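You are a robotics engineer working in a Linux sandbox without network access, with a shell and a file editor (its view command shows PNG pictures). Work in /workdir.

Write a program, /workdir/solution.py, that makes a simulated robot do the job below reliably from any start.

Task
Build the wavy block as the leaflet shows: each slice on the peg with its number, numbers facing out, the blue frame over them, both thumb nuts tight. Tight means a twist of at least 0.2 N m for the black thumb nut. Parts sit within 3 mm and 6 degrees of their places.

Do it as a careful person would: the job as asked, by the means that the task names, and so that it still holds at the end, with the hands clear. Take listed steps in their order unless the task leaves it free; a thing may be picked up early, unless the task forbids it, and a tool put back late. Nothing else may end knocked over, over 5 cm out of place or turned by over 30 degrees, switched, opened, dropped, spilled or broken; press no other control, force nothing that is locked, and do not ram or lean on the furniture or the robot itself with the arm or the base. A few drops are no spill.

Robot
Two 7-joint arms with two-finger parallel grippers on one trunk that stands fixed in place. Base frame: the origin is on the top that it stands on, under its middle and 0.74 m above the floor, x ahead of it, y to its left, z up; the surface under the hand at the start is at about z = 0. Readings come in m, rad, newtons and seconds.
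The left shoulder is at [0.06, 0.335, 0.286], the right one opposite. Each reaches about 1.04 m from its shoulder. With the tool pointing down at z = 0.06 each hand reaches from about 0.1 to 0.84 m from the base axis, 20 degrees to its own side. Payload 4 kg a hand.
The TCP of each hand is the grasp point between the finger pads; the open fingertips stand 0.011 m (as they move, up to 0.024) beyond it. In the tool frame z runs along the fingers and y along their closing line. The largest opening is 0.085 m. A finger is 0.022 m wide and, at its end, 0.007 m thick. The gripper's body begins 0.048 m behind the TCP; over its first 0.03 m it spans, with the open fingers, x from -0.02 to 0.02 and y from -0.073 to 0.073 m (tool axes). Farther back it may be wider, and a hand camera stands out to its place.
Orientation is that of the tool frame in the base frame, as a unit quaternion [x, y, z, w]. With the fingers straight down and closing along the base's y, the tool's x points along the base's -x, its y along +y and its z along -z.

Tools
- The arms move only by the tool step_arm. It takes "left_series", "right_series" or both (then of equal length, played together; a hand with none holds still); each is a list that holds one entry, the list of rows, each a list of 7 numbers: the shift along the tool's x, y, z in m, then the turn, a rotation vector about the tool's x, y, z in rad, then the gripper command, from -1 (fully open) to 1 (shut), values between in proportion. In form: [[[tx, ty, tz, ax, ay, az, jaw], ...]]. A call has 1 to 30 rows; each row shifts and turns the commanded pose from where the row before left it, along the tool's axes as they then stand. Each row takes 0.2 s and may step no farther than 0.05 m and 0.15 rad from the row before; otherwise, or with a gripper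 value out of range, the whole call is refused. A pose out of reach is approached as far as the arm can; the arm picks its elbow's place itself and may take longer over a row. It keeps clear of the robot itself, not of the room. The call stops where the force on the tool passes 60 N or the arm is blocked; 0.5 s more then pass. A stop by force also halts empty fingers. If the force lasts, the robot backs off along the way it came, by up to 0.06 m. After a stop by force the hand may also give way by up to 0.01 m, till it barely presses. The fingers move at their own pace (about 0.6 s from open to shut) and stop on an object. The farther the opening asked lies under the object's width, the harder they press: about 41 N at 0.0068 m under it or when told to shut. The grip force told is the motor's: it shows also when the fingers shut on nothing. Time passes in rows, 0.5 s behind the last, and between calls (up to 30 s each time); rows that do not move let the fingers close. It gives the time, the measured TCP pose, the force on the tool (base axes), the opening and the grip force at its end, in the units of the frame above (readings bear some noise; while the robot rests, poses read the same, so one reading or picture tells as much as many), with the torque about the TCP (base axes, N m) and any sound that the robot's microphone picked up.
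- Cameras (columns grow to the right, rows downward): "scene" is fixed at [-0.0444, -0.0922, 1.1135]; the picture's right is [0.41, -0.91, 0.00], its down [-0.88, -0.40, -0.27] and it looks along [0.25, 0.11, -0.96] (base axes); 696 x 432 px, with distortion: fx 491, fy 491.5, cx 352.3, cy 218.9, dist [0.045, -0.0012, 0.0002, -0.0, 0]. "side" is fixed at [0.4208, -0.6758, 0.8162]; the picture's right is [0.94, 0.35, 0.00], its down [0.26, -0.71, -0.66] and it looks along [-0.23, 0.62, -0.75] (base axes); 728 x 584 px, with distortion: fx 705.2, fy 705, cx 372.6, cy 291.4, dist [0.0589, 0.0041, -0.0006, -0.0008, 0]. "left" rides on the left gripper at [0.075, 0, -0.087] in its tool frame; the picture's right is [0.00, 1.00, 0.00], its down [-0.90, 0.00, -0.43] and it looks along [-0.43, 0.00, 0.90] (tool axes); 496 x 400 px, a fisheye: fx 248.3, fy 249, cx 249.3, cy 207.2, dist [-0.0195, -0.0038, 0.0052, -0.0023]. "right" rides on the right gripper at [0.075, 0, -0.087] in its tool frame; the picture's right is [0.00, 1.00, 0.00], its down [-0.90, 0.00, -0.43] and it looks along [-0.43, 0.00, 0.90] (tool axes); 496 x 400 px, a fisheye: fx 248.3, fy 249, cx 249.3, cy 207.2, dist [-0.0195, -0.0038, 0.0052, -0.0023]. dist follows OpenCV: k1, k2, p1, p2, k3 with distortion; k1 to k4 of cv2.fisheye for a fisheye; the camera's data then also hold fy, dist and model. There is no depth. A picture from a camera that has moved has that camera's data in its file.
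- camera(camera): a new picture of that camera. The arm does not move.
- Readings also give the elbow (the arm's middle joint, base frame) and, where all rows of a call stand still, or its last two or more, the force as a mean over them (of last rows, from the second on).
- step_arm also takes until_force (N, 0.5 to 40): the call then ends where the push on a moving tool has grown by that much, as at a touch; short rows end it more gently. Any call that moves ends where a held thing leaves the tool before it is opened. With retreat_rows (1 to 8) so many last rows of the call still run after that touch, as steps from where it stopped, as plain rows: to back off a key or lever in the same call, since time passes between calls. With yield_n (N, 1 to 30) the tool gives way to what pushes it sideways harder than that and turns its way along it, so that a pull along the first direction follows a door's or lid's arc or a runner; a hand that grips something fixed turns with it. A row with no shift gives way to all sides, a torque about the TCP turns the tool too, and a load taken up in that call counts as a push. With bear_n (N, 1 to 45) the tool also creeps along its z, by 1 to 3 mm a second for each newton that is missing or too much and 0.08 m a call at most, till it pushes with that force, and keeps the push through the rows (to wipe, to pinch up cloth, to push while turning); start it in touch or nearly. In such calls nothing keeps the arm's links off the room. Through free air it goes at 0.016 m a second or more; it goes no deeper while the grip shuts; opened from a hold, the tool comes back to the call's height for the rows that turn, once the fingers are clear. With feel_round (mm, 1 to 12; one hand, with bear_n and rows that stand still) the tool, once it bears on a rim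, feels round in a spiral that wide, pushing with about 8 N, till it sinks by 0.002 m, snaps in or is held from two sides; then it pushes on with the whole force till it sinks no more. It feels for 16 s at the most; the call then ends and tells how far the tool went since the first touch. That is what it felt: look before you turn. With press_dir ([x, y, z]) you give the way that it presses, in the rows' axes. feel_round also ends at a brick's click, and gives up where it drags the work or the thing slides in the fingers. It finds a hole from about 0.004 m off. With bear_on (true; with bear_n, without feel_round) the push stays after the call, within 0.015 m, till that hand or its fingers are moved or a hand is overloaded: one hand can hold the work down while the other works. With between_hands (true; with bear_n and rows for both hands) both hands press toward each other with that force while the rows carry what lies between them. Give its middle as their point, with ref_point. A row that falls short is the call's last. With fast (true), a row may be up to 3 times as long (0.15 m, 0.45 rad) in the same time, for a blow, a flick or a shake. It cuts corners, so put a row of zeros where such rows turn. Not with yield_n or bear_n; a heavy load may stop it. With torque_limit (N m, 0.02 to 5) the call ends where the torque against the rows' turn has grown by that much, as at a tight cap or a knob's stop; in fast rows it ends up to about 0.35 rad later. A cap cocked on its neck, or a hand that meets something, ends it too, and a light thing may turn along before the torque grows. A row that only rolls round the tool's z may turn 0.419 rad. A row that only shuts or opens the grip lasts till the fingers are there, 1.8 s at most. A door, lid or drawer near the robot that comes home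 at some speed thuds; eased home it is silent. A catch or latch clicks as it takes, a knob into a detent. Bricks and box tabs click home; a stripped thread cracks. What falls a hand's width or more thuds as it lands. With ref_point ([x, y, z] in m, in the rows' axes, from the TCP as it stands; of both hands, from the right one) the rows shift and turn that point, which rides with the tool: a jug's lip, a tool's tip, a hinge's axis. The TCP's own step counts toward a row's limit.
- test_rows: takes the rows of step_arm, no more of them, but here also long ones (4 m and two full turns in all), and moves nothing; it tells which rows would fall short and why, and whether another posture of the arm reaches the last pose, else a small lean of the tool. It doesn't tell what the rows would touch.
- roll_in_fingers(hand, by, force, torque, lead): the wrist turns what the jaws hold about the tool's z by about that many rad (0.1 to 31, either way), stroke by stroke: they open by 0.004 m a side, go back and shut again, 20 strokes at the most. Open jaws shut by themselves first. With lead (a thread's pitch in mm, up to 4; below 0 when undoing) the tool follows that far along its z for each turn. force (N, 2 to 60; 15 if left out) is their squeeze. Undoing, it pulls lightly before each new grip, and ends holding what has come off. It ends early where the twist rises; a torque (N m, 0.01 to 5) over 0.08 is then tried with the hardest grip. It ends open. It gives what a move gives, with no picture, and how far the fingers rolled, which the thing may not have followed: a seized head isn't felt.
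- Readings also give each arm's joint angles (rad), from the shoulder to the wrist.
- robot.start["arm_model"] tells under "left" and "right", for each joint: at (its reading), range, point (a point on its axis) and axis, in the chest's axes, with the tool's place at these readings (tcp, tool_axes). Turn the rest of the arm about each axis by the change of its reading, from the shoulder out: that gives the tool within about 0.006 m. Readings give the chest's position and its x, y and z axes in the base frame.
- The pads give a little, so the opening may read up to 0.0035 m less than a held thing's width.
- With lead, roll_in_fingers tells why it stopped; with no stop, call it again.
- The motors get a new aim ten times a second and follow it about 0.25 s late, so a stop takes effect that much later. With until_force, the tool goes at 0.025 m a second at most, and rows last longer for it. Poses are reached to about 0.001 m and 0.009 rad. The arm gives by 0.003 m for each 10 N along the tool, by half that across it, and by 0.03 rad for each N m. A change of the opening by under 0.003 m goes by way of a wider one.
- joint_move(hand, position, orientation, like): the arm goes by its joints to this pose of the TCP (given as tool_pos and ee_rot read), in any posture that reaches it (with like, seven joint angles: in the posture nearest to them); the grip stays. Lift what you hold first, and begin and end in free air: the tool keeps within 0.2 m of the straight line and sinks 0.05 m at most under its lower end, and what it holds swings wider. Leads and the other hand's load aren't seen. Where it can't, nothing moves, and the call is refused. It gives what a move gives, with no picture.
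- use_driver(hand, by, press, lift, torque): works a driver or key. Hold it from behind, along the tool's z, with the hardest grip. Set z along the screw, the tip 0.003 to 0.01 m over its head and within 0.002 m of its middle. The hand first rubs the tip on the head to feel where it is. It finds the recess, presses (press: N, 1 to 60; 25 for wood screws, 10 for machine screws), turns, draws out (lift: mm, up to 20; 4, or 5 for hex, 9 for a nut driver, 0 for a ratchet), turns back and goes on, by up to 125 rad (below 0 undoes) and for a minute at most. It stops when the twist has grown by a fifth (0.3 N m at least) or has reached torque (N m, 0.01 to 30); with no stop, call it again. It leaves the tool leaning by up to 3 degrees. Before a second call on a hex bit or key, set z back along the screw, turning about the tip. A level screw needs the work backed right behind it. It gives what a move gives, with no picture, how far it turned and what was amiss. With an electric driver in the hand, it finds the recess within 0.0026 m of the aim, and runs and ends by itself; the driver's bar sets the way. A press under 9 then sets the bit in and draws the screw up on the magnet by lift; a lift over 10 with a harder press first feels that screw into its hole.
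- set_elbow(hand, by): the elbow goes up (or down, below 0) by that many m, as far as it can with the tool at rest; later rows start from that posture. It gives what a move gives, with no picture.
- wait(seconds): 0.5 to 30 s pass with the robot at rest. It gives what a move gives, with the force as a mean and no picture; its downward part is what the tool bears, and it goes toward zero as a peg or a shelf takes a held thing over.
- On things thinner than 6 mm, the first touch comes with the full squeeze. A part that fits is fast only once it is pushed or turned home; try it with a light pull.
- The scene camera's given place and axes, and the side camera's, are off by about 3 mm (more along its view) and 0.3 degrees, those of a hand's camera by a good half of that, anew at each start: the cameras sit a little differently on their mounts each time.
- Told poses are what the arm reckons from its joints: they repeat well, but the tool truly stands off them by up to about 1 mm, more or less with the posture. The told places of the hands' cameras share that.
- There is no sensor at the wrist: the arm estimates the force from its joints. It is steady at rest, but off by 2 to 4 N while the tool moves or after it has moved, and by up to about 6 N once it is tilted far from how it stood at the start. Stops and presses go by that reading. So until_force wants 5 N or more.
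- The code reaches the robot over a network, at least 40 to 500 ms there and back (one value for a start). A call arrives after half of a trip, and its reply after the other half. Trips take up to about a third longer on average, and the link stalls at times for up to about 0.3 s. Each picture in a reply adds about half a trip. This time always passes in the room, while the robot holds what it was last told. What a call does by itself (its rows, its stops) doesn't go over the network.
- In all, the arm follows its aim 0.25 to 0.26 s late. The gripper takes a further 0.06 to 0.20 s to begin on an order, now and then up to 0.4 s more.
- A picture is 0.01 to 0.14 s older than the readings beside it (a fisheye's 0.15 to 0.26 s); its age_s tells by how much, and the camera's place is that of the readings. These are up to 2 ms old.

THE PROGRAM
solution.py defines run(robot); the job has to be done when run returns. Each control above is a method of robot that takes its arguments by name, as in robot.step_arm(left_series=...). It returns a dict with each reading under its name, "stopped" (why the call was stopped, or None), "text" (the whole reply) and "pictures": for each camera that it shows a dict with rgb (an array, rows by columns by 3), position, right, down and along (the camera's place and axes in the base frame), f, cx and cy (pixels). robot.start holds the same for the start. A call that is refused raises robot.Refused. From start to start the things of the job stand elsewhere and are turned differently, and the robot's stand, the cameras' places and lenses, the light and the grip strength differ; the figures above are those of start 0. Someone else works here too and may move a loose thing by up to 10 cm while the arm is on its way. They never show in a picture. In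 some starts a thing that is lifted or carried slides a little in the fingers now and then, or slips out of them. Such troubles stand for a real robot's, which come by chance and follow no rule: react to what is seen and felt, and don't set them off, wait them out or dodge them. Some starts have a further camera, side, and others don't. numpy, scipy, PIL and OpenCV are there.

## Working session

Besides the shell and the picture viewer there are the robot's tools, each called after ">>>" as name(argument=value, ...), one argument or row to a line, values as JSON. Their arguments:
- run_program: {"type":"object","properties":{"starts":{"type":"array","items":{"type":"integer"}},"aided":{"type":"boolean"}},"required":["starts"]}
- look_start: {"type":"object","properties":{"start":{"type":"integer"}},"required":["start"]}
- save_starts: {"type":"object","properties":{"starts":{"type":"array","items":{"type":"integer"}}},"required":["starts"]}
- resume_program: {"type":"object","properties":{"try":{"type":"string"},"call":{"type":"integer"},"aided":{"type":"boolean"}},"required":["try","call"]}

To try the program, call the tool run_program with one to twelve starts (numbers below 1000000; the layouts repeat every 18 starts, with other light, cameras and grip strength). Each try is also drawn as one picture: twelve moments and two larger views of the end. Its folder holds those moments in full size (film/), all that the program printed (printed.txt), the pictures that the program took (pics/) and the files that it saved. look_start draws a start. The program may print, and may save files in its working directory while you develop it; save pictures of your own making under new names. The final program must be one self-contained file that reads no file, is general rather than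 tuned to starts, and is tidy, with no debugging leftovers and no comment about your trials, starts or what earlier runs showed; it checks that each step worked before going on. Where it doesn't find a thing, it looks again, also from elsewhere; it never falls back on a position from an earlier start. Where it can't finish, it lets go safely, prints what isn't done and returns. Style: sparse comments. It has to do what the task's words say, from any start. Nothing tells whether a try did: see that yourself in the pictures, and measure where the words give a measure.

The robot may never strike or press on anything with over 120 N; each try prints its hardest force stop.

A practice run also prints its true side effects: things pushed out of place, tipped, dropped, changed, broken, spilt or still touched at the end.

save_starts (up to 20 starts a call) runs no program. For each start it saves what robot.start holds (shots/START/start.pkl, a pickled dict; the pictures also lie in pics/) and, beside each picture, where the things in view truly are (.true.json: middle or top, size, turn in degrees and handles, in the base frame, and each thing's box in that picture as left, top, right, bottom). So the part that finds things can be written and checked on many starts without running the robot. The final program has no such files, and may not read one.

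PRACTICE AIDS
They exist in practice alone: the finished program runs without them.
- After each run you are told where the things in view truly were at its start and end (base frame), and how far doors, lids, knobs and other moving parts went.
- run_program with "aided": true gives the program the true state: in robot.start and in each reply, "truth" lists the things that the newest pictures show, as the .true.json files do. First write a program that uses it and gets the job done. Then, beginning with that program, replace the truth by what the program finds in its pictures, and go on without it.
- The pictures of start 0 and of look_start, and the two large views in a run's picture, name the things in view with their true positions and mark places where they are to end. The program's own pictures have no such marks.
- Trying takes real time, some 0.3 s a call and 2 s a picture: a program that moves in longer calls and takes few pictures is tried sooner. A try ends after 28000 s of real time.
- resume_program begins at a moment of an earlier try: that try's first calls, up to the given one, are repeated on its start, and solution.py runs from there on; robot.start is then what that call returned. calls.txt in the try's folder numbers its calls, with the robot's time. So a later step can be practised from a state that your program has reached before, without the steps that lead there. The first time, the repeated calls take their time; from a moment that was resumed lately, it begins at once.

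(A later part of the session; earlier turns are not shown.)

>>> run_program(
  starts=[30,31,32,33,34,35,36,37,38,39,40,41],
)

```text
start 30: the program ran to its end; ended at 1114 s after 332 calls; force stops 0; side effects: none; picture: runs/018_start30/film.png
truly, at the start (base frame, m): block slice middle [0.459, -0.458, 0.026], turned -174.0 degrees; block slice middle [0.096, 0.098, 0.022], turned 62.0 degrees; block slice middle [0.233, -0.343, 0.029], turned -95.0 degrees; block slice middle [0.401, 0.121, 0.034], turned -54.0 degrees; block slice middle [0.33, -0.497, 0.035], turned 86.0 degrees; block slice middle [0.136, -0.387, 0.034], turned -80.0 degrees; block slice middle [0.272, 0.088, 0.029], turned -180.0 degrees; block slice middle [0.484, 0.142, 0.027], turned 114.0 degrees; blue clamp frame middle [0.456, -0.105, 0.007], turned -90.0 degrees; black thumb nut middle [0.167, 0.177, 0.008], turned 48.0 degrees; black thumb nut middle [0.334, -0.443, 0.008], turned -53.0 degrees; leaflet middle [0.612, -0.172, 0.133], turned -91.0 degrees; filament spool middle [0.605, -0.61, 0.033], turned 90.0 degrees
truly, at the end (base frame, m): block slice middle [0.29, -0.075, 0.037], turned -90.0 degrees; block slice middle [0.29, -0.093, 0.034], turned -91.0 degrees; block slice middle [0.29, -0.112, 0.04], turned -90.0 degrees; block slice middle [0.29, -0.13, 0.046], turned -90.0 degrees; block slice middle [0.29, -0.149, 0.047], turned -90.0 degrees; block slice middle [0.29, -0.168, 0.046], turned -90.0 degrees; block slice middle [0.29, -0.186, 0.041], turned -90.0 degrees; block slice middle [0.29, -0.205, 0.039], turned -90.0 degrees; blue clamp frame middle [0.29, -0.14, 0.027], turned -90.0 degrees; black thumb nut middle [0.29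, -0.026, 0.041], turned 31.0 degrees; black thumb nut middle [0.29, -0.254, 0.042], turned 169.0 degrees; leaflet middle [0.612, -0.172, 0.133], turned -91.0 degrees; filament spool middle [0.605, -0.61, 0.033], turned 90.0 degrees
the block is built

start 31: the program ran to its end; ended at 875 s after 297 calls; force stops 0; side effects: none; picture: runs/018_start31/film.png
truly, at the start (base frame, m): block slice middle [0.104, -0.033, 0.026], turned 152.0 degrees; block slice middle [0.383, 0.329, 0.022], turned 102.0 degrees; block slice middle [0.133, 0.091, 0.029], turned -25.0 degrees; block slice middle [0.287, 0.328, 0.034], turned -86.0 degrees; block slice middle [0.368, -0.115, 0.035], turned 139.0 degrees; block slice middle [0.367, -0.205, 0.034], turned -71.0 degrees; block slice middle [0.313, 0.272, 0.029], turned 110.0 degrees; block slice middle [0.287, 0.468, 0.027], turned 6.0 degrees; blue clamp frame middle [0.43, 0.094, 0.007], turned 89.0 degrees; black thumb nut middle [0.425, 0.429, 0.008], turned -15.0 degrees; black thumb nut middle [0.287, -0.215, 0.008], turned -150.0 degrees; leaflet middle [0.628, 0.04, 0.133], turned -91.0 degrees; filament spool middle [0.605, -0.41, 0.033], turned 90.0 degrees
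truly, at the end (base frame, m): block slice middle [0.29, 0.125, 0.038], turned -90.0 degrees; block slice middle [0.29, 0.106, 0.034], turned -90.0 degrees; block slice middle [0.29, 0.088, 0.041], turned -90.0 degrees; block slice middle [0.29, 0.069, 0.046], turned -90.0 degrees; block slice middle [0.29, 0.051, 0.047], turned -90.0 degrees; block slice middle [0.29, 0.032, 0.046], turned -90.0 degrees; block slice middle [0.29, 0.014, 0.041], turned -90.0 degrees; block slice middle [0.29, -0.005, 0.039], turned -90.0 degrees; blue clamp frame middle [0.291, 0.059, 0.027], turned 90.0 degrees; black thumb nut middle [0.29, -0.054, 0.041], turned -143.0 degrees; black thumb nut middle [0.29, 0.174, 0.042], turned 174.0 degrees; leaflet middle [0.628, 0.04, 0.133], turned -91.0 degrees; filament spool middle [0.605, -0.41, 0.033], turned 90.0 degrees
the block is built

start 32: the program ran to its end; ended at 1065 s after 425 calls; force stops 0; side effects: none; picture: runs/018_start32/film.png
truly, at the start (base frame, m): block slice middle [0.283, -0.339, 0.026], turned -152.0 degrees; block slice middle [0.352, 0.339, 0.022], turned -55.0 degrees; block slice middle [0.226, -0.167, 0.029], turned -112.0 degrees; block slice middle [0.286, 0.237, 0.034], turned -44.0 degrees; block slice middle [0.477, -0.226, 0.035], turned -17.0 degrees; block slice middle [0.278, -0.225, 0.034], turned -109.0 degrees; block slice middle [0.041, 0.237, 0.029], turned 69.0 degrees; block slice middle [0.108, 0.122, 0.027], turned 156.0 degrees; blue clamp frame middle [0.376, 0.044, 0.007], turned -89.0 degrees; black thumb nut middle [0.428, 0.204, 0.008], turned 5.0 degrees; black thumb nut middle [0.377, -0.276, 0.008], turned -47.0 degrees; leaflet middle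 [0.556, 0.093, 0.133], turned -90.0 degrees; filament spool middle [0.555, -0.46, 0.033], turned 90.0 degrees
truly, at the end (base frame, m): block slice middle [0.24, 0.075, 0.038], turned -90.0 degrees; block slice middle [0.24, 0.057, 0.034], turned -90.0 degrees; block slice middle [0.24, 0.038, 0.041], turned -90.0 degrees; block slice middle [0.24, 0.019, 0.046], turned -90.0 degrees; block slice middle [0.24, 0.001, 0.047], turned -90.0 degrees; block slice middle [0.24, -0.018, 0.046], turned -90.0 degrees; block slice middle [0.24, -0.037, 0.041], turned -90.0 degrees; block slice middle [0.24, -0.055, 0.039], turned -90.0 degrees; blue clamp frame middle [0.241, 0.011, 0.027], turned -90.0 degrees; black thumb nut middle [0.24, -0.104, 0.041], turned -73.0 degrees; black thumb nut middle [0.24, 0.124, 0.042], turned -5.0 degrees; leaflet middle [0.556, 0.093, 0.133], turned -90.0 degrees; filament spool middle [0.555, 0.48, 0.033], turned 90.0 degrees
setback: the slice does not go onto its place
planning anew: the nut has moved
planning anew: the nut is not as it seemed
setback: the nut slipped out of the fingers
setback: the nut jams above the frame
the block is built

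start 33: the program ran to its end; ended at 1135 s after 378 calls; force stops 0; side effects: none; picture: runs/018_start33/film.png
truly, at the start (base frame, m): block slice middle [0.36, -0.27, 0.026], turned 140.0 degrees; block slice middle [0.404, 0.415, 0.022], turned 171.0 degrees; block slice middle [0.123, -0.005, 0.029], turned -105.0 degrees; block slice middle [0.262, 0.351, 0.034], turned -68.0 degrees; block slice middle [0.165, -0.2, 0.035], turned 14.0 degrees; block slice middle [0.403, -0.131, 0.034], turned -101.0 degrees; block slice middle [0.151, 0.173, 0.029], turned 43.0 degrees; block slice middle [0.169, 0.444, 0.027], turned -30.0 degrees; blue clamp frame middle [0.427, 0.193, 0.007], turned -95.0 degrees; black thumb nut middle [0.269, 0.423, 0.008], turned -65.0 degrees; black thumb nut middle [0.307, -0.106, 0.008], turned 128.0 degrees; leaflet middle [0.612, 0.237, 0.133], turned -92.0 degrees; filament spool middle [0.605, -0.31, 0.033], turned 90.0 degrees
truly, at the end (base frame, m): block slice middle [0.29, 0.225, 0.038], turned -91.0 degrees; block slice middle [0.29, 0.206, 0.034], turned -90.0 degrees; block slice middle [0.29, 0.188, 0.041], turned -90.0 degrees; block slice middle [0.29, 0.169, 0.046], turned -90.0 degrees; block slice middle [0.29, 0.151, 0.047], turned -90.0 degrees; block slice middle [0.29, 0.132, 0.046], turned -90.0 degrees; block slice middle [0.29, 0.114, 0.041], turned -90.0 degrees; block slice middle [0.29, 0.095, 0.039], turned -90.0 degrees; blue clamp frame middle [0.291, 0.161, 0.027], turned -90.0 degrees; black thumb nut middle [0.29, 0.046, 0.041], turned 107.0 degrees; black thumb nut middle [0.29, 0.274, 0.042], turned -133.0 degrees; leaflet middle [0.612, 0.237, 0.133],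 turned -92.0 degrees; filament spool middle [0.605, 0.63, 0.033], turned 90.0 degrees
setback: the slice slipped out of the fingers
the block is built

start 34: the program ran to its end; ended at 905 s after 367 calls; force stops 0; side effects: none; picture: runs/018_start34/film.png
truly, at the start (base frame, m): block slice middle [0.157, -0.171, 0.026], turned -71.0 degrees; block slice middle [0.317, 0.34, 0.022], turned -177.0 degrees; block slice middle [0.286, -0.166, 0.029], turned -55.0 degrees; block slice middle [0.483, 0.305, 0.034], turned -90.0 degrees; block slice middle [0.47, -0.244, 0.035], turned 132.0 degrees; block slice middle [0.376, -0.266, 0.034], turned -94.0 degrees; block slice middle [0.157, 0.211, 0.029], turned 174.0 degrees; block slice middle [0.159, 0.021, 0.027], turned -119.0 degrees; blue clamp frame middle [0.432, 0.133, 0.007], turned -89.0 degrees; black thumb nut middle [0.225, 0.389, 0.008], turned -180.0 degrees; black thumb nut middle [0.141, -0.272, 0.008], turned 95.0 degrees; leaflet middle [0.614, 0.031, 0.133], turned -86.0 degrees; filament spool middle [0.605, -0.41, 0.033], turned 90.0 degrees
truly, at the end (base frame, m): block slice middle [0.29, 0.125, 0.038], turned -90.0 degrees; block slice middle [0.29, 0.107, 0.034], turned -90.0 degrees; block slice middle [0.29, 0.088, 0.041], turned -90.0 degrees; block slice middle [0.29, 0.069, 0.046], turned -90.0 degrees; block slice middle [0.29, 0.051, 0.047], turned -90.0 degrees; block slice middle [0.29, 0.032, 0.046], turned -91.0 degrees; block slice middle [0.29, 0.014, 0.041], turned -91.0 degrees; block slice middle [0.29, -0.005, 0.039], turned -91.0 degrees; blue clamp frame middle [0.291, 0.06, 0.027], turned -90.0 degrees; black thumb nut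 middle [0.29, 0.174, 0.042], turned -17.0 degrees; black thumb nut middle [0.29, -0.054, 0.041], turned -88.0 degrees; leaflet middle [0.614, 0.031, 0.133], turned -86.0 degrees
setback: joint_move was refused: it found no way there; nothing moved
planning anew: the nut has moved
the block is built

start 35: the program ran to its end; ended at 921 s after 309 calls; force stops 0; side effects: none; picture: runs/018_start35/film.png
truly, at the start (base frame, m): block slice middle [0.152, -0.168, 0.026], turned 32.0 degrees; block slice middle [0.159, 0.323, 0.022], turned -50.0 degrees; block slice middle [0.326, -0.328, 0.029], turned -139.0 degrees; block slice middle [0.429, 0.301, 0.034], turned -84.0 degrees; block slice middle [0.289, -0.468, 0.035], turned -84.0 degrees; block slice middle [0.237, -0.28, 0.034], turned -91.0 degrees; block slice middle [0.123, 0.167, 0.029], turned 125.0 degrees; block slice middle [0.273, 0.176, 0.027], turned 98.0 degrees; blue clamp frame middle [0.436, -0.045, 0.007], turned -84.0 degrees; black thumb nut middle [0.243, 0.286, 0.008], turned -36.0 degrees; black thumb nut middle [0.407, -0.217, 0.008], turned -169.0 degrees; filament spool middle [0.605, -0.51, 0.033], turned 90.0 degrees; leaflet middle [0.614, -0.104, 0.133], turned -89.0 degrees
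truly, at the end (base frame, m): block slice middle [0.29, 0.025, 0.037], turned -90.0 degrees; block slice middle [0.29, 0.006, 0.034], turned -90.0 degrees; block slice middle [0.29, -0.012, 0.04], turned -90.0 degrees; block slice middle [0.29, -0.031, 0.046], turned -90.0 degrees; block slice middle [0.29, -0.049, 0.047], turned -90.0 degrees; block slice middle [0.29, -0.068, 0.046], turned -90.0 degrees; block slice middle [0.29, -0.087, 0.041], turned -90.0 degrees; block slice middle [0.29, -0.105, 0.039], turned -90.0 degrees; blue clamp frame middle [0.289, -0.039, 0.027], turned -90.0 degrees; black thumb nut middle [0.29, 0.074, 0.041], turned -41.0 degrees; black thumb nut middle [0.29, -0.154, 0.042], turned -129.0 degrees; leaflet middle [0.614, -0.104, 0.133], turned -89.0 degrees
the block is built

start 36: the program ran to its end; ended at 693 s after 340 calls; force stops 0; side effects: none; picture: runs/018_start36/film.png
truly, at the start (base frame, m): block slice middle [0.488, -0.202, 0.026], turned 75.0 degrees; block slice middle [0.113, 0.08, 0.022], turned -122.0 degrees; block slice middle [0.194, -0.174, 0.029], turned 64.0 degrees; block slice middle [0.347, 0.303, 0.034], turned -67.0 degrees; block slice middle [0.435, -0.287, 0.035], turned 168.0 degrees; block slice middle [0.281, -0.225, 0.034], turned -123.0 degrees; block slice middle [0.334, 0.42, 0.029], turned -28.0 degrees; block slice middle [0.202, 0.449, 0.027], turned 51.0 degrees; blue clamp frame middle [0.423, 0.06, 0.007], turned -88.0 degrees; black thumb nut middle [0.199, 0.213, 0.008], turned -46.0 degrees; black thumb nut middle [0.176, -0.241, 0.008], turned -80.0 degrees; leaflet middle [0.583, 0.048, 0.133], turned -90.0 degrees; filament spool middle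 [0.605, -0.41, 0.033], turned 90.0 degrees
truly, at the end (base frame, m): block slice middle [0.29, 0.125, 0.038], turned -90.0 degrees; block slice middle [0.29, 0.107, 0.034], turned -90.0 degrees; block slice middle [0.29, 0.088, 0.041], turned -90.0 degrees; block slice middle [0.29, 0.07, 0.046], turned -90.0 degrees; block slice middle [0.29, 0.051, 0.047], turned -90.0 degrees; block slice middle [0.29, 0.032, 0.046], turned -90.0 degrees; block slice middle [0.29, 0.014, 0.041], turned -89.0 degrees; block slice middle [0.53, 0.366, 0.009], turned -90.0 degrees; blue clamp frame middle [0.423, 0.06, 0.007], turned -88.0 degrees; black thumb nut middle [0.199, 0.213, 0.008], turned -46.0 degrees; black thumb nut middle [0.176, -0.241, 0.008], turned -80.0 degrees; filament spool middle [0.605, 0.53, 0.033], turned 90.0 degrees; leaflet middle [0.592, 0.05, 0.133], turned -92.0 degrees
setback: the slice slipped out of the fingers
setback: the fingers met something over the slice
setback: the fingers met something over the slice
planning anew: no room for the hand at the slice
setback: the fingers met something over the slice
setback: the fingers met something over the slice
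setback: the fingers met something over the slice
setback: the fingers met something over the slice
setback: the fingers met something over the slice
giving up: too many setbacks
not done: slice 8, the frame, a thumb nut, a thumb nut

start 37: the program ran to its end; ended at 950 s after 317 calls; force stops 0; side effects: none; picture: runs/018_start37/film.png
truly, at the start (base frame, m): block slice middle [0.317, -0.319, 0.026], turned 64.0 degrees; block slice middle [0.304, 0.089, 0.022], turned 79.0 degrees; block slice middle [0.425, -0.516, 0.029], turned -24.0 degrees; block slice middle [0.404, 0.103, 0.034], turned -88.0 degrees; block slice middle [0.383, -0.428, 0.035], turned -91.0 degrees; block slice middle [0.159, -0.445, 0.034], turned -88.0 degrees; block slice middle [0.412, 0.227, 0.029], turned -82.0 degrees; block slice middle [0.076, 0.123, 0.027], turned 89.0 degrees; blue clamp frame middle [0.155, -0.125, 0.007], turned 84.0 degrees; black thumb nut middle [0.536, 0.098, 0.008], turned -160.0 degrees; black thumb nut middle [0.266, -0.549, 0.008], turned -50.0 degrees; leaflet middle [0.604, -0.198, 0.133], turned -85.0 degrees; filament spool middle [0.605, -0.61, 0.033], turned 90.0 degrees
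truly, at the end (base frame, m): block slice middle [0.29, -0.075, 0.038], turned -90.0 degrees; block slice middle [0.29, -0.094, 0.034], turned -90.0 degrees; block slice middle [0.29, -0.112, 0.041], turned -90.0 degrees; block slice middle [0.29, -0.131, 0.046], turned -90.0 degrees; block slice middle [0.29, -0.149, 0.047], turned -90.0 degrees; block slice middle [0.29, -0.168, 0.046], turned -90.0 degrees; block slice middle [0.29, -0.187, 0.041], turned -90.0 degrees; block slice middle [0.29, -0.205, 0.039], turned -90.0 degrees; blue clamp frame middle [0.291, -0.141, 0.027], turned 90.0 degrees; black thumb nut middle [0.29, -0.254, 0.041], turned 45.0 degrees; black thumb nut middle [0.29, -0.026, 0.042], turned 74.0 degrees; filament spool middle [0.605, 0.33, 0.033], turned 90.0 degrees; leaflet middle [0.604, -0.198, 0.133], turned -85.0 degrees
planning anew: the nut has moved
the block is built

start 38: the program ran to its end; ended at 1342 s after 310 calls; force stops 0; side effects: none; picture: runs/018_start38/film.png
truly, at the start (base frame, m): block slice middle [0.517, -0.174, 0.026], turned 117.0 degrees; block slice middle [0.287, 0.278, 0.022], turned -82.0 degrees; block slice middle [0.216, -0.302, 0.029], turned 150.0 degrees; block slice middle [0.444, 0.398, 0.034], turned -80.0 degrees; block slice middle [0.162, 0.036, 0.035], turned -141.0 degrees; block slice middle [0.218, -0.151, 0.034], turned -111.0 degrees; block slice middle [0.324, 0.446, 0.029], turned 72.0 degrees; block slice middle [0.16, 0.144, 0.027], turned 172.0 degrees; blue clamp frame middle [0.424, 0.041, 0.007], turned -87.0 degrees; black thumb nut middle [0.066, 0.183, 0.008], turned 147.0 degrees; black thumb nut middle [0.141, -0.229, 0.008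], turned 115.0 degrees; leaflet middle [0.6, 0.098, 0.133], turned -84.0 degrees; filament spool middle [0.605, -0.41, 0.033], turned 90.0 degrees; filament spool middle [0.605, 0.53, 0.033], turned 90.0 degrees
truly, at the end (base frame, m): block slice middle [0.29, 0.125, 0.038], turned -90.0 degrees; block slice middle [0.29, 0.107, 0.034], turned -90.0 degrees; block slice middle [0.29, 0.088, 0.041], turned -90.0 degrees; block slice middle [0.29, 0.069, 0.046], turned -90.0 degrees; block slice middle [0.29, 0.051, 0.047], turned -90.0 degrees; block slice middle [0.29, 0.032, 0.046], turned -90.0 degrees; block slice middle [0.29, 0.014, 0.041], turned -90.0 degrees; block slice middle [0.29, -0.005, 0.039], turned -90.0 degrees; blue clamp frame middle [0.291, 0.06, 0.027], turned -90.0 degrees; black thumb nut middle [0.29, -0.054, 0.041], turned 113.0 degrees; black thumb nut middle [0.29, 0.174, 0.042], turned -86.0 degrees; filament spool middle [0.605, 0.53, 0.033], turned 90.0 degrees; leaflet middle [0.6, 0.098, 0.133], turned -84.0 degrees
setback: the nut does not get tight
the block is built

start 39: the program ran to its end; ended at 1173 s after 410 calls; force stops 0; side effects: none; picture: runs/018_start39/film.png
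truly, at the start (base frame, m): block slice middle [0.408, -0.348, 0.026], turned -130.0 degrees; block slice middle [0.186, 0.343, 0.022], turned -140.0 degrees; block slice middle [0.167, -0.024, 0.029], turned -153.0 degrees; block slice middle [0.366, 0.319, 0.034], turned -81.0 degrees; block slice middle [0.577, -0.192, 0.035], turned -24.0 degrees; block slice middle [0.294, -0.239, 0.034], turned -91.0 degrees; block slice middle [0.277, 0.27, 0.029], turned 155.0 degrees; block slice middle [0.435, 0.152, 0.027], turned -97.0 degrees; blue clamp frame middle [0.399, -0.038, 0.007], turned -82.0 degrees; black thumb nut middle [0.391, 0.261, 0.008], turned -150.0 degrees; black thumb nut middle [0.255, -0.194, 0.008], turned -171.0 degrees; leaflet middle [0.607, 0.078, 0.133], turned -95.0 degrees; filament spool middle [0.605, -0.41, 0.033], turned 90.0 degrees
truly, at the end (base frame, m): block slice middle [0.29, 0.125, 0.038], turned -90.0 degrees; block slice middle [0.29, 0.107, 0.034], turned -90.0 degrees; block slice middle [0.29, 0.088, 0.041], turned -90.0 degrees; block slice middle [0.29, 0.069, 0.046], turned -90.0 degrees; block slice middle [0.29, 0.051, 0.047], turned -90.0 degrees; block slice middle [0.29, 0.032, 0.046], turned -90.0 degrees; block slice middle [0.29, 0.013, 0.041], turned -90.0 degrees; block slice middle [0.29, -0.005, 0.039], turned -90.0 degrees; blue clamp frame middle [0.29, 0.061, 0.027], turned 90.0 degrees; black thumb nut middle [0.29, -0.054, 0.041], turned -3.0 degrees; black thumb nut middle [0.29, 0.174, 0.042], turned 120.0 degrees; leaflet middle [0.607, 0.078, 0.133], turned -95.0 degrees; filament spool middle [0.605, -0.41, 0.033], turned 90.0 degrees
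setback: the slice slipped out of the fingers
setback: the slice slipped out of the fingers
the block is built

start 40: the program ran to its end; ended at 941 s after 317 calls; force stops 0; side effects: none; picture: runs/018_start40/film.png
truly, at the start (base frame, m): block slice middle [0.399, -0.209, 0.026], turned 142.0 degrees; block slice middle [0.141, 0.237, 0.022], turned -117.0 degrees; block slice middle [0.187, 0.071, 0.029], turned -69.0 degrees; block slice middle [0.464, 0.385, 0.034], turned -110.0 degrees; block slice middle [0.509, -0.212, 0.035], turned 168.0 degrees; block slice middle [0.253, -0.252, 0.034], turned -117.0 degrees; block slice middle [0.174, 0.356, 0.029], turned -60.0 degrees; block slice middle [0.34, 0.355, 0.027], turned 94.0 degrees; blue clamp frame middle [0.421, 0.152, 0.007], turned -82.0 degrees; black thumb nut middle [0.198, 0.299, 0.008], turned -71.0 degrees; black thumb nut middle [0.214, -0.178, 0.008], turned 76.0 degrees; leaflet middle [0.613, 0.073, 0.133], turned -86.0 degrees; filament spool middle [0.605, 0.53, 0.033], turned 90.0 degrees; filament spool middle [0.605, -0.41, 0.033], turned 90.0 degrees
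truly, at the end (base frame, m): block slice middle [0.29, 0.125, 0.038], turned -90.0 degrees; block slice middle [0.29, 0.106, 0.034], turned -90.0 degrees; block slice middle [0.29, 0.088, 0.041], turned -90.0 degrees; block slice middle [0.29, 0.069, 0.046], turned -90.0 degrees; block slice middle [0.29, 0.051, 0.047], turned -90.0 degrees; block slice middle [0.29, 0.032, 0.046], turned -90.0 degrees; block slice middle [0.29, 0.014, 0.041], turned -90.0 degrees; block slice middle [0.29, -0.005, 0.039], turned -90.0 degrees; blue clamp frame middle [0.291, 0.061, 0.027], turned -90.0 degrees; black thumb nut middle [0.29, -0.054, 0.041], turned -110.0 degrees; black thumb nut middle [0.29, 0.174, 0.042], turned 89.0 degrees; leaflet middle [0.613, 0.073, 0.133], turned -86.0 degrees
planning anew: the nut has moved
the block is built

start 41: the program ran to its end; ended at 978 s after 318 calls; force stops 0; side effects: none; picture: runs/018_start41/film.png
truly, at the start (base frame, m): block slice middle [0.195, -0.002, 0.026], turned 95.0 degrees; block slice middle [0.195, 0.109, 0.022], turned -119.0 degrees; block slice middle [0.428, -0.32, 0.029], turned -25.0 degrees; block slice middle [0.277, 0.373, 0.034], turned -70.0 degrees; block slice middle [0.264, -0.336, 0.035], turned -140.0 degrees; block slice middle [0.376, -0.203, 0.034], turned -130.0 degrees; block slice middle [0.2, 0.324, 0.029], turned -97.0 degrees; block slice middle [0.165, 0.189, 0.027], turned -20.0 degrees; blue clamp frame middle [0.417, 0.086, 0.007], turned -91.0 degrees; black thumb nut middle [0.348, 0.352, 0.008], turned 146.0 degrees; black thumb nut middle [0.238, -0.268, 0.008], turned -34.0 degrees; leaflet middle [0.588, 0.018, 0.133], turned -89.0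 degrees; filament spool middle [0.605, -0.41, 0.033], turned 90.0 degrees
truly, at the end (base frame, m): block slice middle [0.29, 0.125, 0.038], turned -90.0 degrees; block slice middle [0.29, 0.106, 0.034], turned -90.0 degrees; block slice middle [0.29, 0.088, 0.041], turned -90.0 degrees; block slice middle [0.29, 0.069, 0.046], turned -90.0 degrees; block slice middle [0.29, 0.051, 0.047], turned -90.0 degrees; block slice middle [0.29, 0.032, 0.046], turned -90.0 degrees; block slice middle [0.29, 0.014, 0.041], turned -90.0 degrees; block slice middle [0.29, -0.005, 0.039], turned -90.0 degrees; blue clamp frame middle [0.291, 0.06, 0.027], turned -90.0 degrees; black thumb nut middle [0.29, 0.174, 0.042], turned -15.0 degrees; black thumb nut middle [0.29, -0.054, 0.041], turned 96.0 degrees; leaflet middle [0.588, 0.018, 0.133], turned -89.0 degrees
the block is built
```

```bash
cd /workdir; grep -n -E "SEATED|setback|planning|PLAN|PULL|LOCATED|clues|CLEARING" runs/018_start36/log.txt | tail -50 | cut -c1-260
```

```text
26:PLAN slice1(0.488,-0.203,75) right [0.052 0.    0.    0.    0.    0.    0.02 ] final=True goal=[0.2908 0.1241] q=[0.2955 0.5365 0.     1.7658 0.001  0.8399 1.0116] -> [ 1.0933  0.6254  0.      1.5525 -0.001   0.9621 -2.6625]
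66:SEATED slice1(0.291,0.124,-90) support 0.77
67:PLAN slice2(0.113,0.087,-123) right [0.052  0.     0.     3.1416 0.     0.     0.01  ] final=False goal=[ 0.17   -0.0524] q=[ 1.4409  0.4967  0.      1.872  -0.0001  0.7725 -0.4516] -> [ 1.1896  0.2887  0.      2.2472 -0.      0.6057  1.952 ]
90:PLAN slice2(0.170,-0.052,0) left [0.052 0.    0.    0.    0.    0.    0.02 ] final=True goal=[0.2908 0.1055] q=[ 1.2756  0.4477  0.      1.9317  0.      0.7622 -1.2756] -> [0.7799 0.2975 0.     2.1441 0.002  0.7012 0.7884]
130:SEATED slice2(0.290,0.108,-90) support 0.73
131:PLAN slice3(0.194,-0.173,64) left [0.052 0.    0.    0.    0.    0.    0.02 ] final=True goal=[0.2901 0.089 ] q=[ 1.2993  0.6609  0.      1.5213 -0.0042  0.9557 -2.4083] -> [0.8165 0.3164 0.     2.1089 0.002  0.7179 0.7552]
171:SEATED slice3(0.290,0.089,-90) support 0.73
172:PLAN slice4(0.347,0.303,-66) left [0.052 0.    0.    0.    0.    0.    0.03 ] final=True goal=[0.29   0.0704] q=[0.1128 0.2271 0.     2.2445 0.0095 0.6697 1.0374] -> [0.853  0.3193 0.     2.0513 0.0018 0.7726 0.719 ]
211:SEATED slice4(0.290,0.070,-90) support 0.82
212:PLAN slice5(0.436,-0.289,168) right [0.052 0.    0.    0.    0.    0.    0.03 ] final=True goal=[0.29   0.0518] q=[0.112  0.3754 0.     2.     0.0034 0.7632 2.8211] -> [ 1.0192  0.4844  0.      1.7637 -0.0015  0.8919 -2.5915]
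252:SEATED slice5(0.291,0.050,-90) support 0.78
253:PLAN slice6(0.281,-0.224,-123) left [0.052 0.    0.    0.    0.    0.    0.03 ] final=True goal=[0.2909 0.0311] q=[ 1.1958  0.8245  0.      1.1482 -0.0012  1.1654  0.9586] -> [0.9187 0.3776 0.     1.9574 0.0015 0.808  0.65  ]
294:SEATED slice6(0.290,0.033,-90) support 0.82
295:PLAN slice7(0.334,0.420,-28) left [0.052 0.    0.    0.    0.    0.    0.02 ] final=True goal=[0.2899 0.0146] q=[-0.3047  0.258   0.      2.2523  0.0048  0.6333  0.795 ] -> [0.9463 0.4195 0.     1.9312 0.0015 0.7927 0.6259]
341:SEATED slice7(0.290,0.015,-90) support 0.78
342:PLAN slice8(0.203,0.450,50) left [ 0.052   0.      0.5236  0.     -0.01    0.      0.02  ] final=False goal=[0.32   0.5176] q=[-0.7837  0.4581  0.      2.154  -0.0538  1.0506 -0.0578] -> [-0.9305  0.5903  0.      1.8642 -0.3345  1.1427 -0.4296]
366:PLAN slice8(0.320,0.518,90) left [0.052 0.    0.    0.    0.    0.    0.02 ] final=True goal=[ 0.2898 -0.004 ] q=[-0.6416  0.3155  0.      2.1647  0.      0.6614 -0.9292] -> [0.9729 0.4499 0.     1.8842 0.0014 0.8093 0.5994]
381:setback: the slice slipped out of the fingers
385:     clues [(0.65, [0.542, 0.458]), (0.62, [0.539, 0.491])]
387:     clues [(0.67, [0.558, -0.327])]
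390:     clues [(0.87, [0.548, 0.303]), (0.6, [0.526, 0.302])]
399:LOCATED [0.5477 0.3026 0.0036] ('slice(0.518,0.300,24 LYING)', array([0.5446, 0.301 , 0.0075]), 'tilt', np.float64(90.0))
401:NO PLAN
402:PULL slice8(0.518,0.300,24 LYING) left tilt 0 shift [0.0495 0.0495 0.    ]
413:     clues [(0.85, [0.583, 0.342]), (0.63, [0.582, 0.352]), (0.63, [0.565, 0.341]), (0.61, [0.592, 0.339])]
421:LOCATED [0.5834 0.3422 0.0038] ('slice(0.558,0.342,78 LYING)', array([0.5849, 0.3429, 0.0075]), 'tilt', np.float64(90.0))
423:PLAN slice8(0.558,0.342,78 LYING) left [ 0.052   0.     -1.5708  0.      0.      0.      0.03  ] final=False goal=[0.53   0.3376] q=[-0.0261  0.6911  0.      1.4965  0.0013  0.9538 -0.0136] -> [-0.0563  0.622   0.      1.6302  0.      0.8893 -0.7291]
449:PLAN slice8(0.530,0.338,45 LYING) left [ 0.052   0.     -1.0472  0.      0.      0.      0.02  ] final=False goal=[0.5    0.3676] q=[-0.2293  0.9435  0.      1.1224 -0.2673  1.533  -0.4835] -> [-0.7884  0.7723  0.      2.2282  1.6548 -1.0533 -0.1625]
458:setback: the fingers met something over the slice
460:PLAN slice8(0.530,0.338,38 LYING) left [ 0.052   0.     -1.0472  0.      0.      0.      0.03  ] final=False goal=[0.5    0.3676] q=[-0.2344  0.9486  0.      1.1066 -0.2647  1.5382 -0.485 ] -> [-0.6369  0.9679  0.      1.4848 -0.7718  1.5122  2.6041]
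468:setback: the fingers met something over the slice
470:PLAN slice8(0.530,0.337,23 LYING) left [ 0.052   0.     -1.0472  0.      0.      0.      0.02  ] final=False goal=[0.53   0.3676] q=[-0.2297  0.9392  0.      1.1354 -0.2678  1.519  -0.4824] -> [-0.6025  1.015   0.      1.3857 -0.7953  1.5331  2.5514]
474:planning anew: no room for the hand at the slice
476:PLAN slice8(0.530,0.338,34 LYING) left [ 0.052   0.     -1.0472  0.      0.      0.      0.03  ] final=False goal=[0.5    0.3376] q=[-0.2341  0.947   0.      1.1099 -0.2644  1.5331 -0.485 ] -> [-0.5913  0.9425  0.      1.555  -0.8087  1.4607  2.6162]
484:setback: the fingers met something over the slice
486:PLAN slice8(0.530,0.337,33 LYING) left [ 0.052   0.     -1.0472  0.      0.      0.      0.03  ] final=False goal=[0.5    0.3976] q=[-0.2333  0.9454  0.      1.1126 -0.264   1.5324 -0.4834] -> [-0.6796  0.9965  0.      1.4073 -0.7391  1.5669  2.591 ]
494:setback: the fingers met something over the slice
496:PLAN slice8(0.530,0.337,32 LYING) left [ 0.052   0.     -1.5708  0.      0.      0.      0.03  ] final=False goal=[0.53   0.3376] q=[-0.0532  0.6189  0.      1.644   0.0056  0.8708 -0.7386] -> [-0.0748  0.589   0.      1.6962  0.      0.8564 -1.496 ]
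518:PLAN slice8(0.530,0.338,90 LYING) left [ 0.052   0.     -0.7854  0.     -0.      0.      0.02  ] final=False goal=[0.47   0.3376] q=[-0.5068  0.8612  0.      1.5154 -0.6978  1.2949 -0.6807] -> [-0.5353  0.7511  0.      1.7462 -0.7062  1.2146  2.5578]
525:setback: the fingers met something over the slice
527:PLAN slice8(0.530,0.337,94 LYING) left [ 0.052   0.     -0.7854  0.     -0.      0.      0.03  ] final=False goal=[0.56   0.3676] q=[-0.5163  0.8693  0.      1.4966 -0.685   1.3055 -0.6814] -> [-0.5485  0.6201  0.      2.0351 -1.3095  0.7916  2.449 ]
532:setback: the fingers met something over the slice
534:PLAN slice8(0.530,0.337,85 LYING) left [ 0.052   0.     -0.7854  3.1416 -0.      0.      0.02  ] final=False goal=[0.5    0.3676] q=[-0.5025  0.8635  0.      1.513  -0.6952  1.2931  2.4612] -> [-0.6405  0.5848  0.      2.2017 -1.3595  0.7975 -0.5015]
543:setback: the fingers met something over the slice
544:giving up: too many setbacks
```

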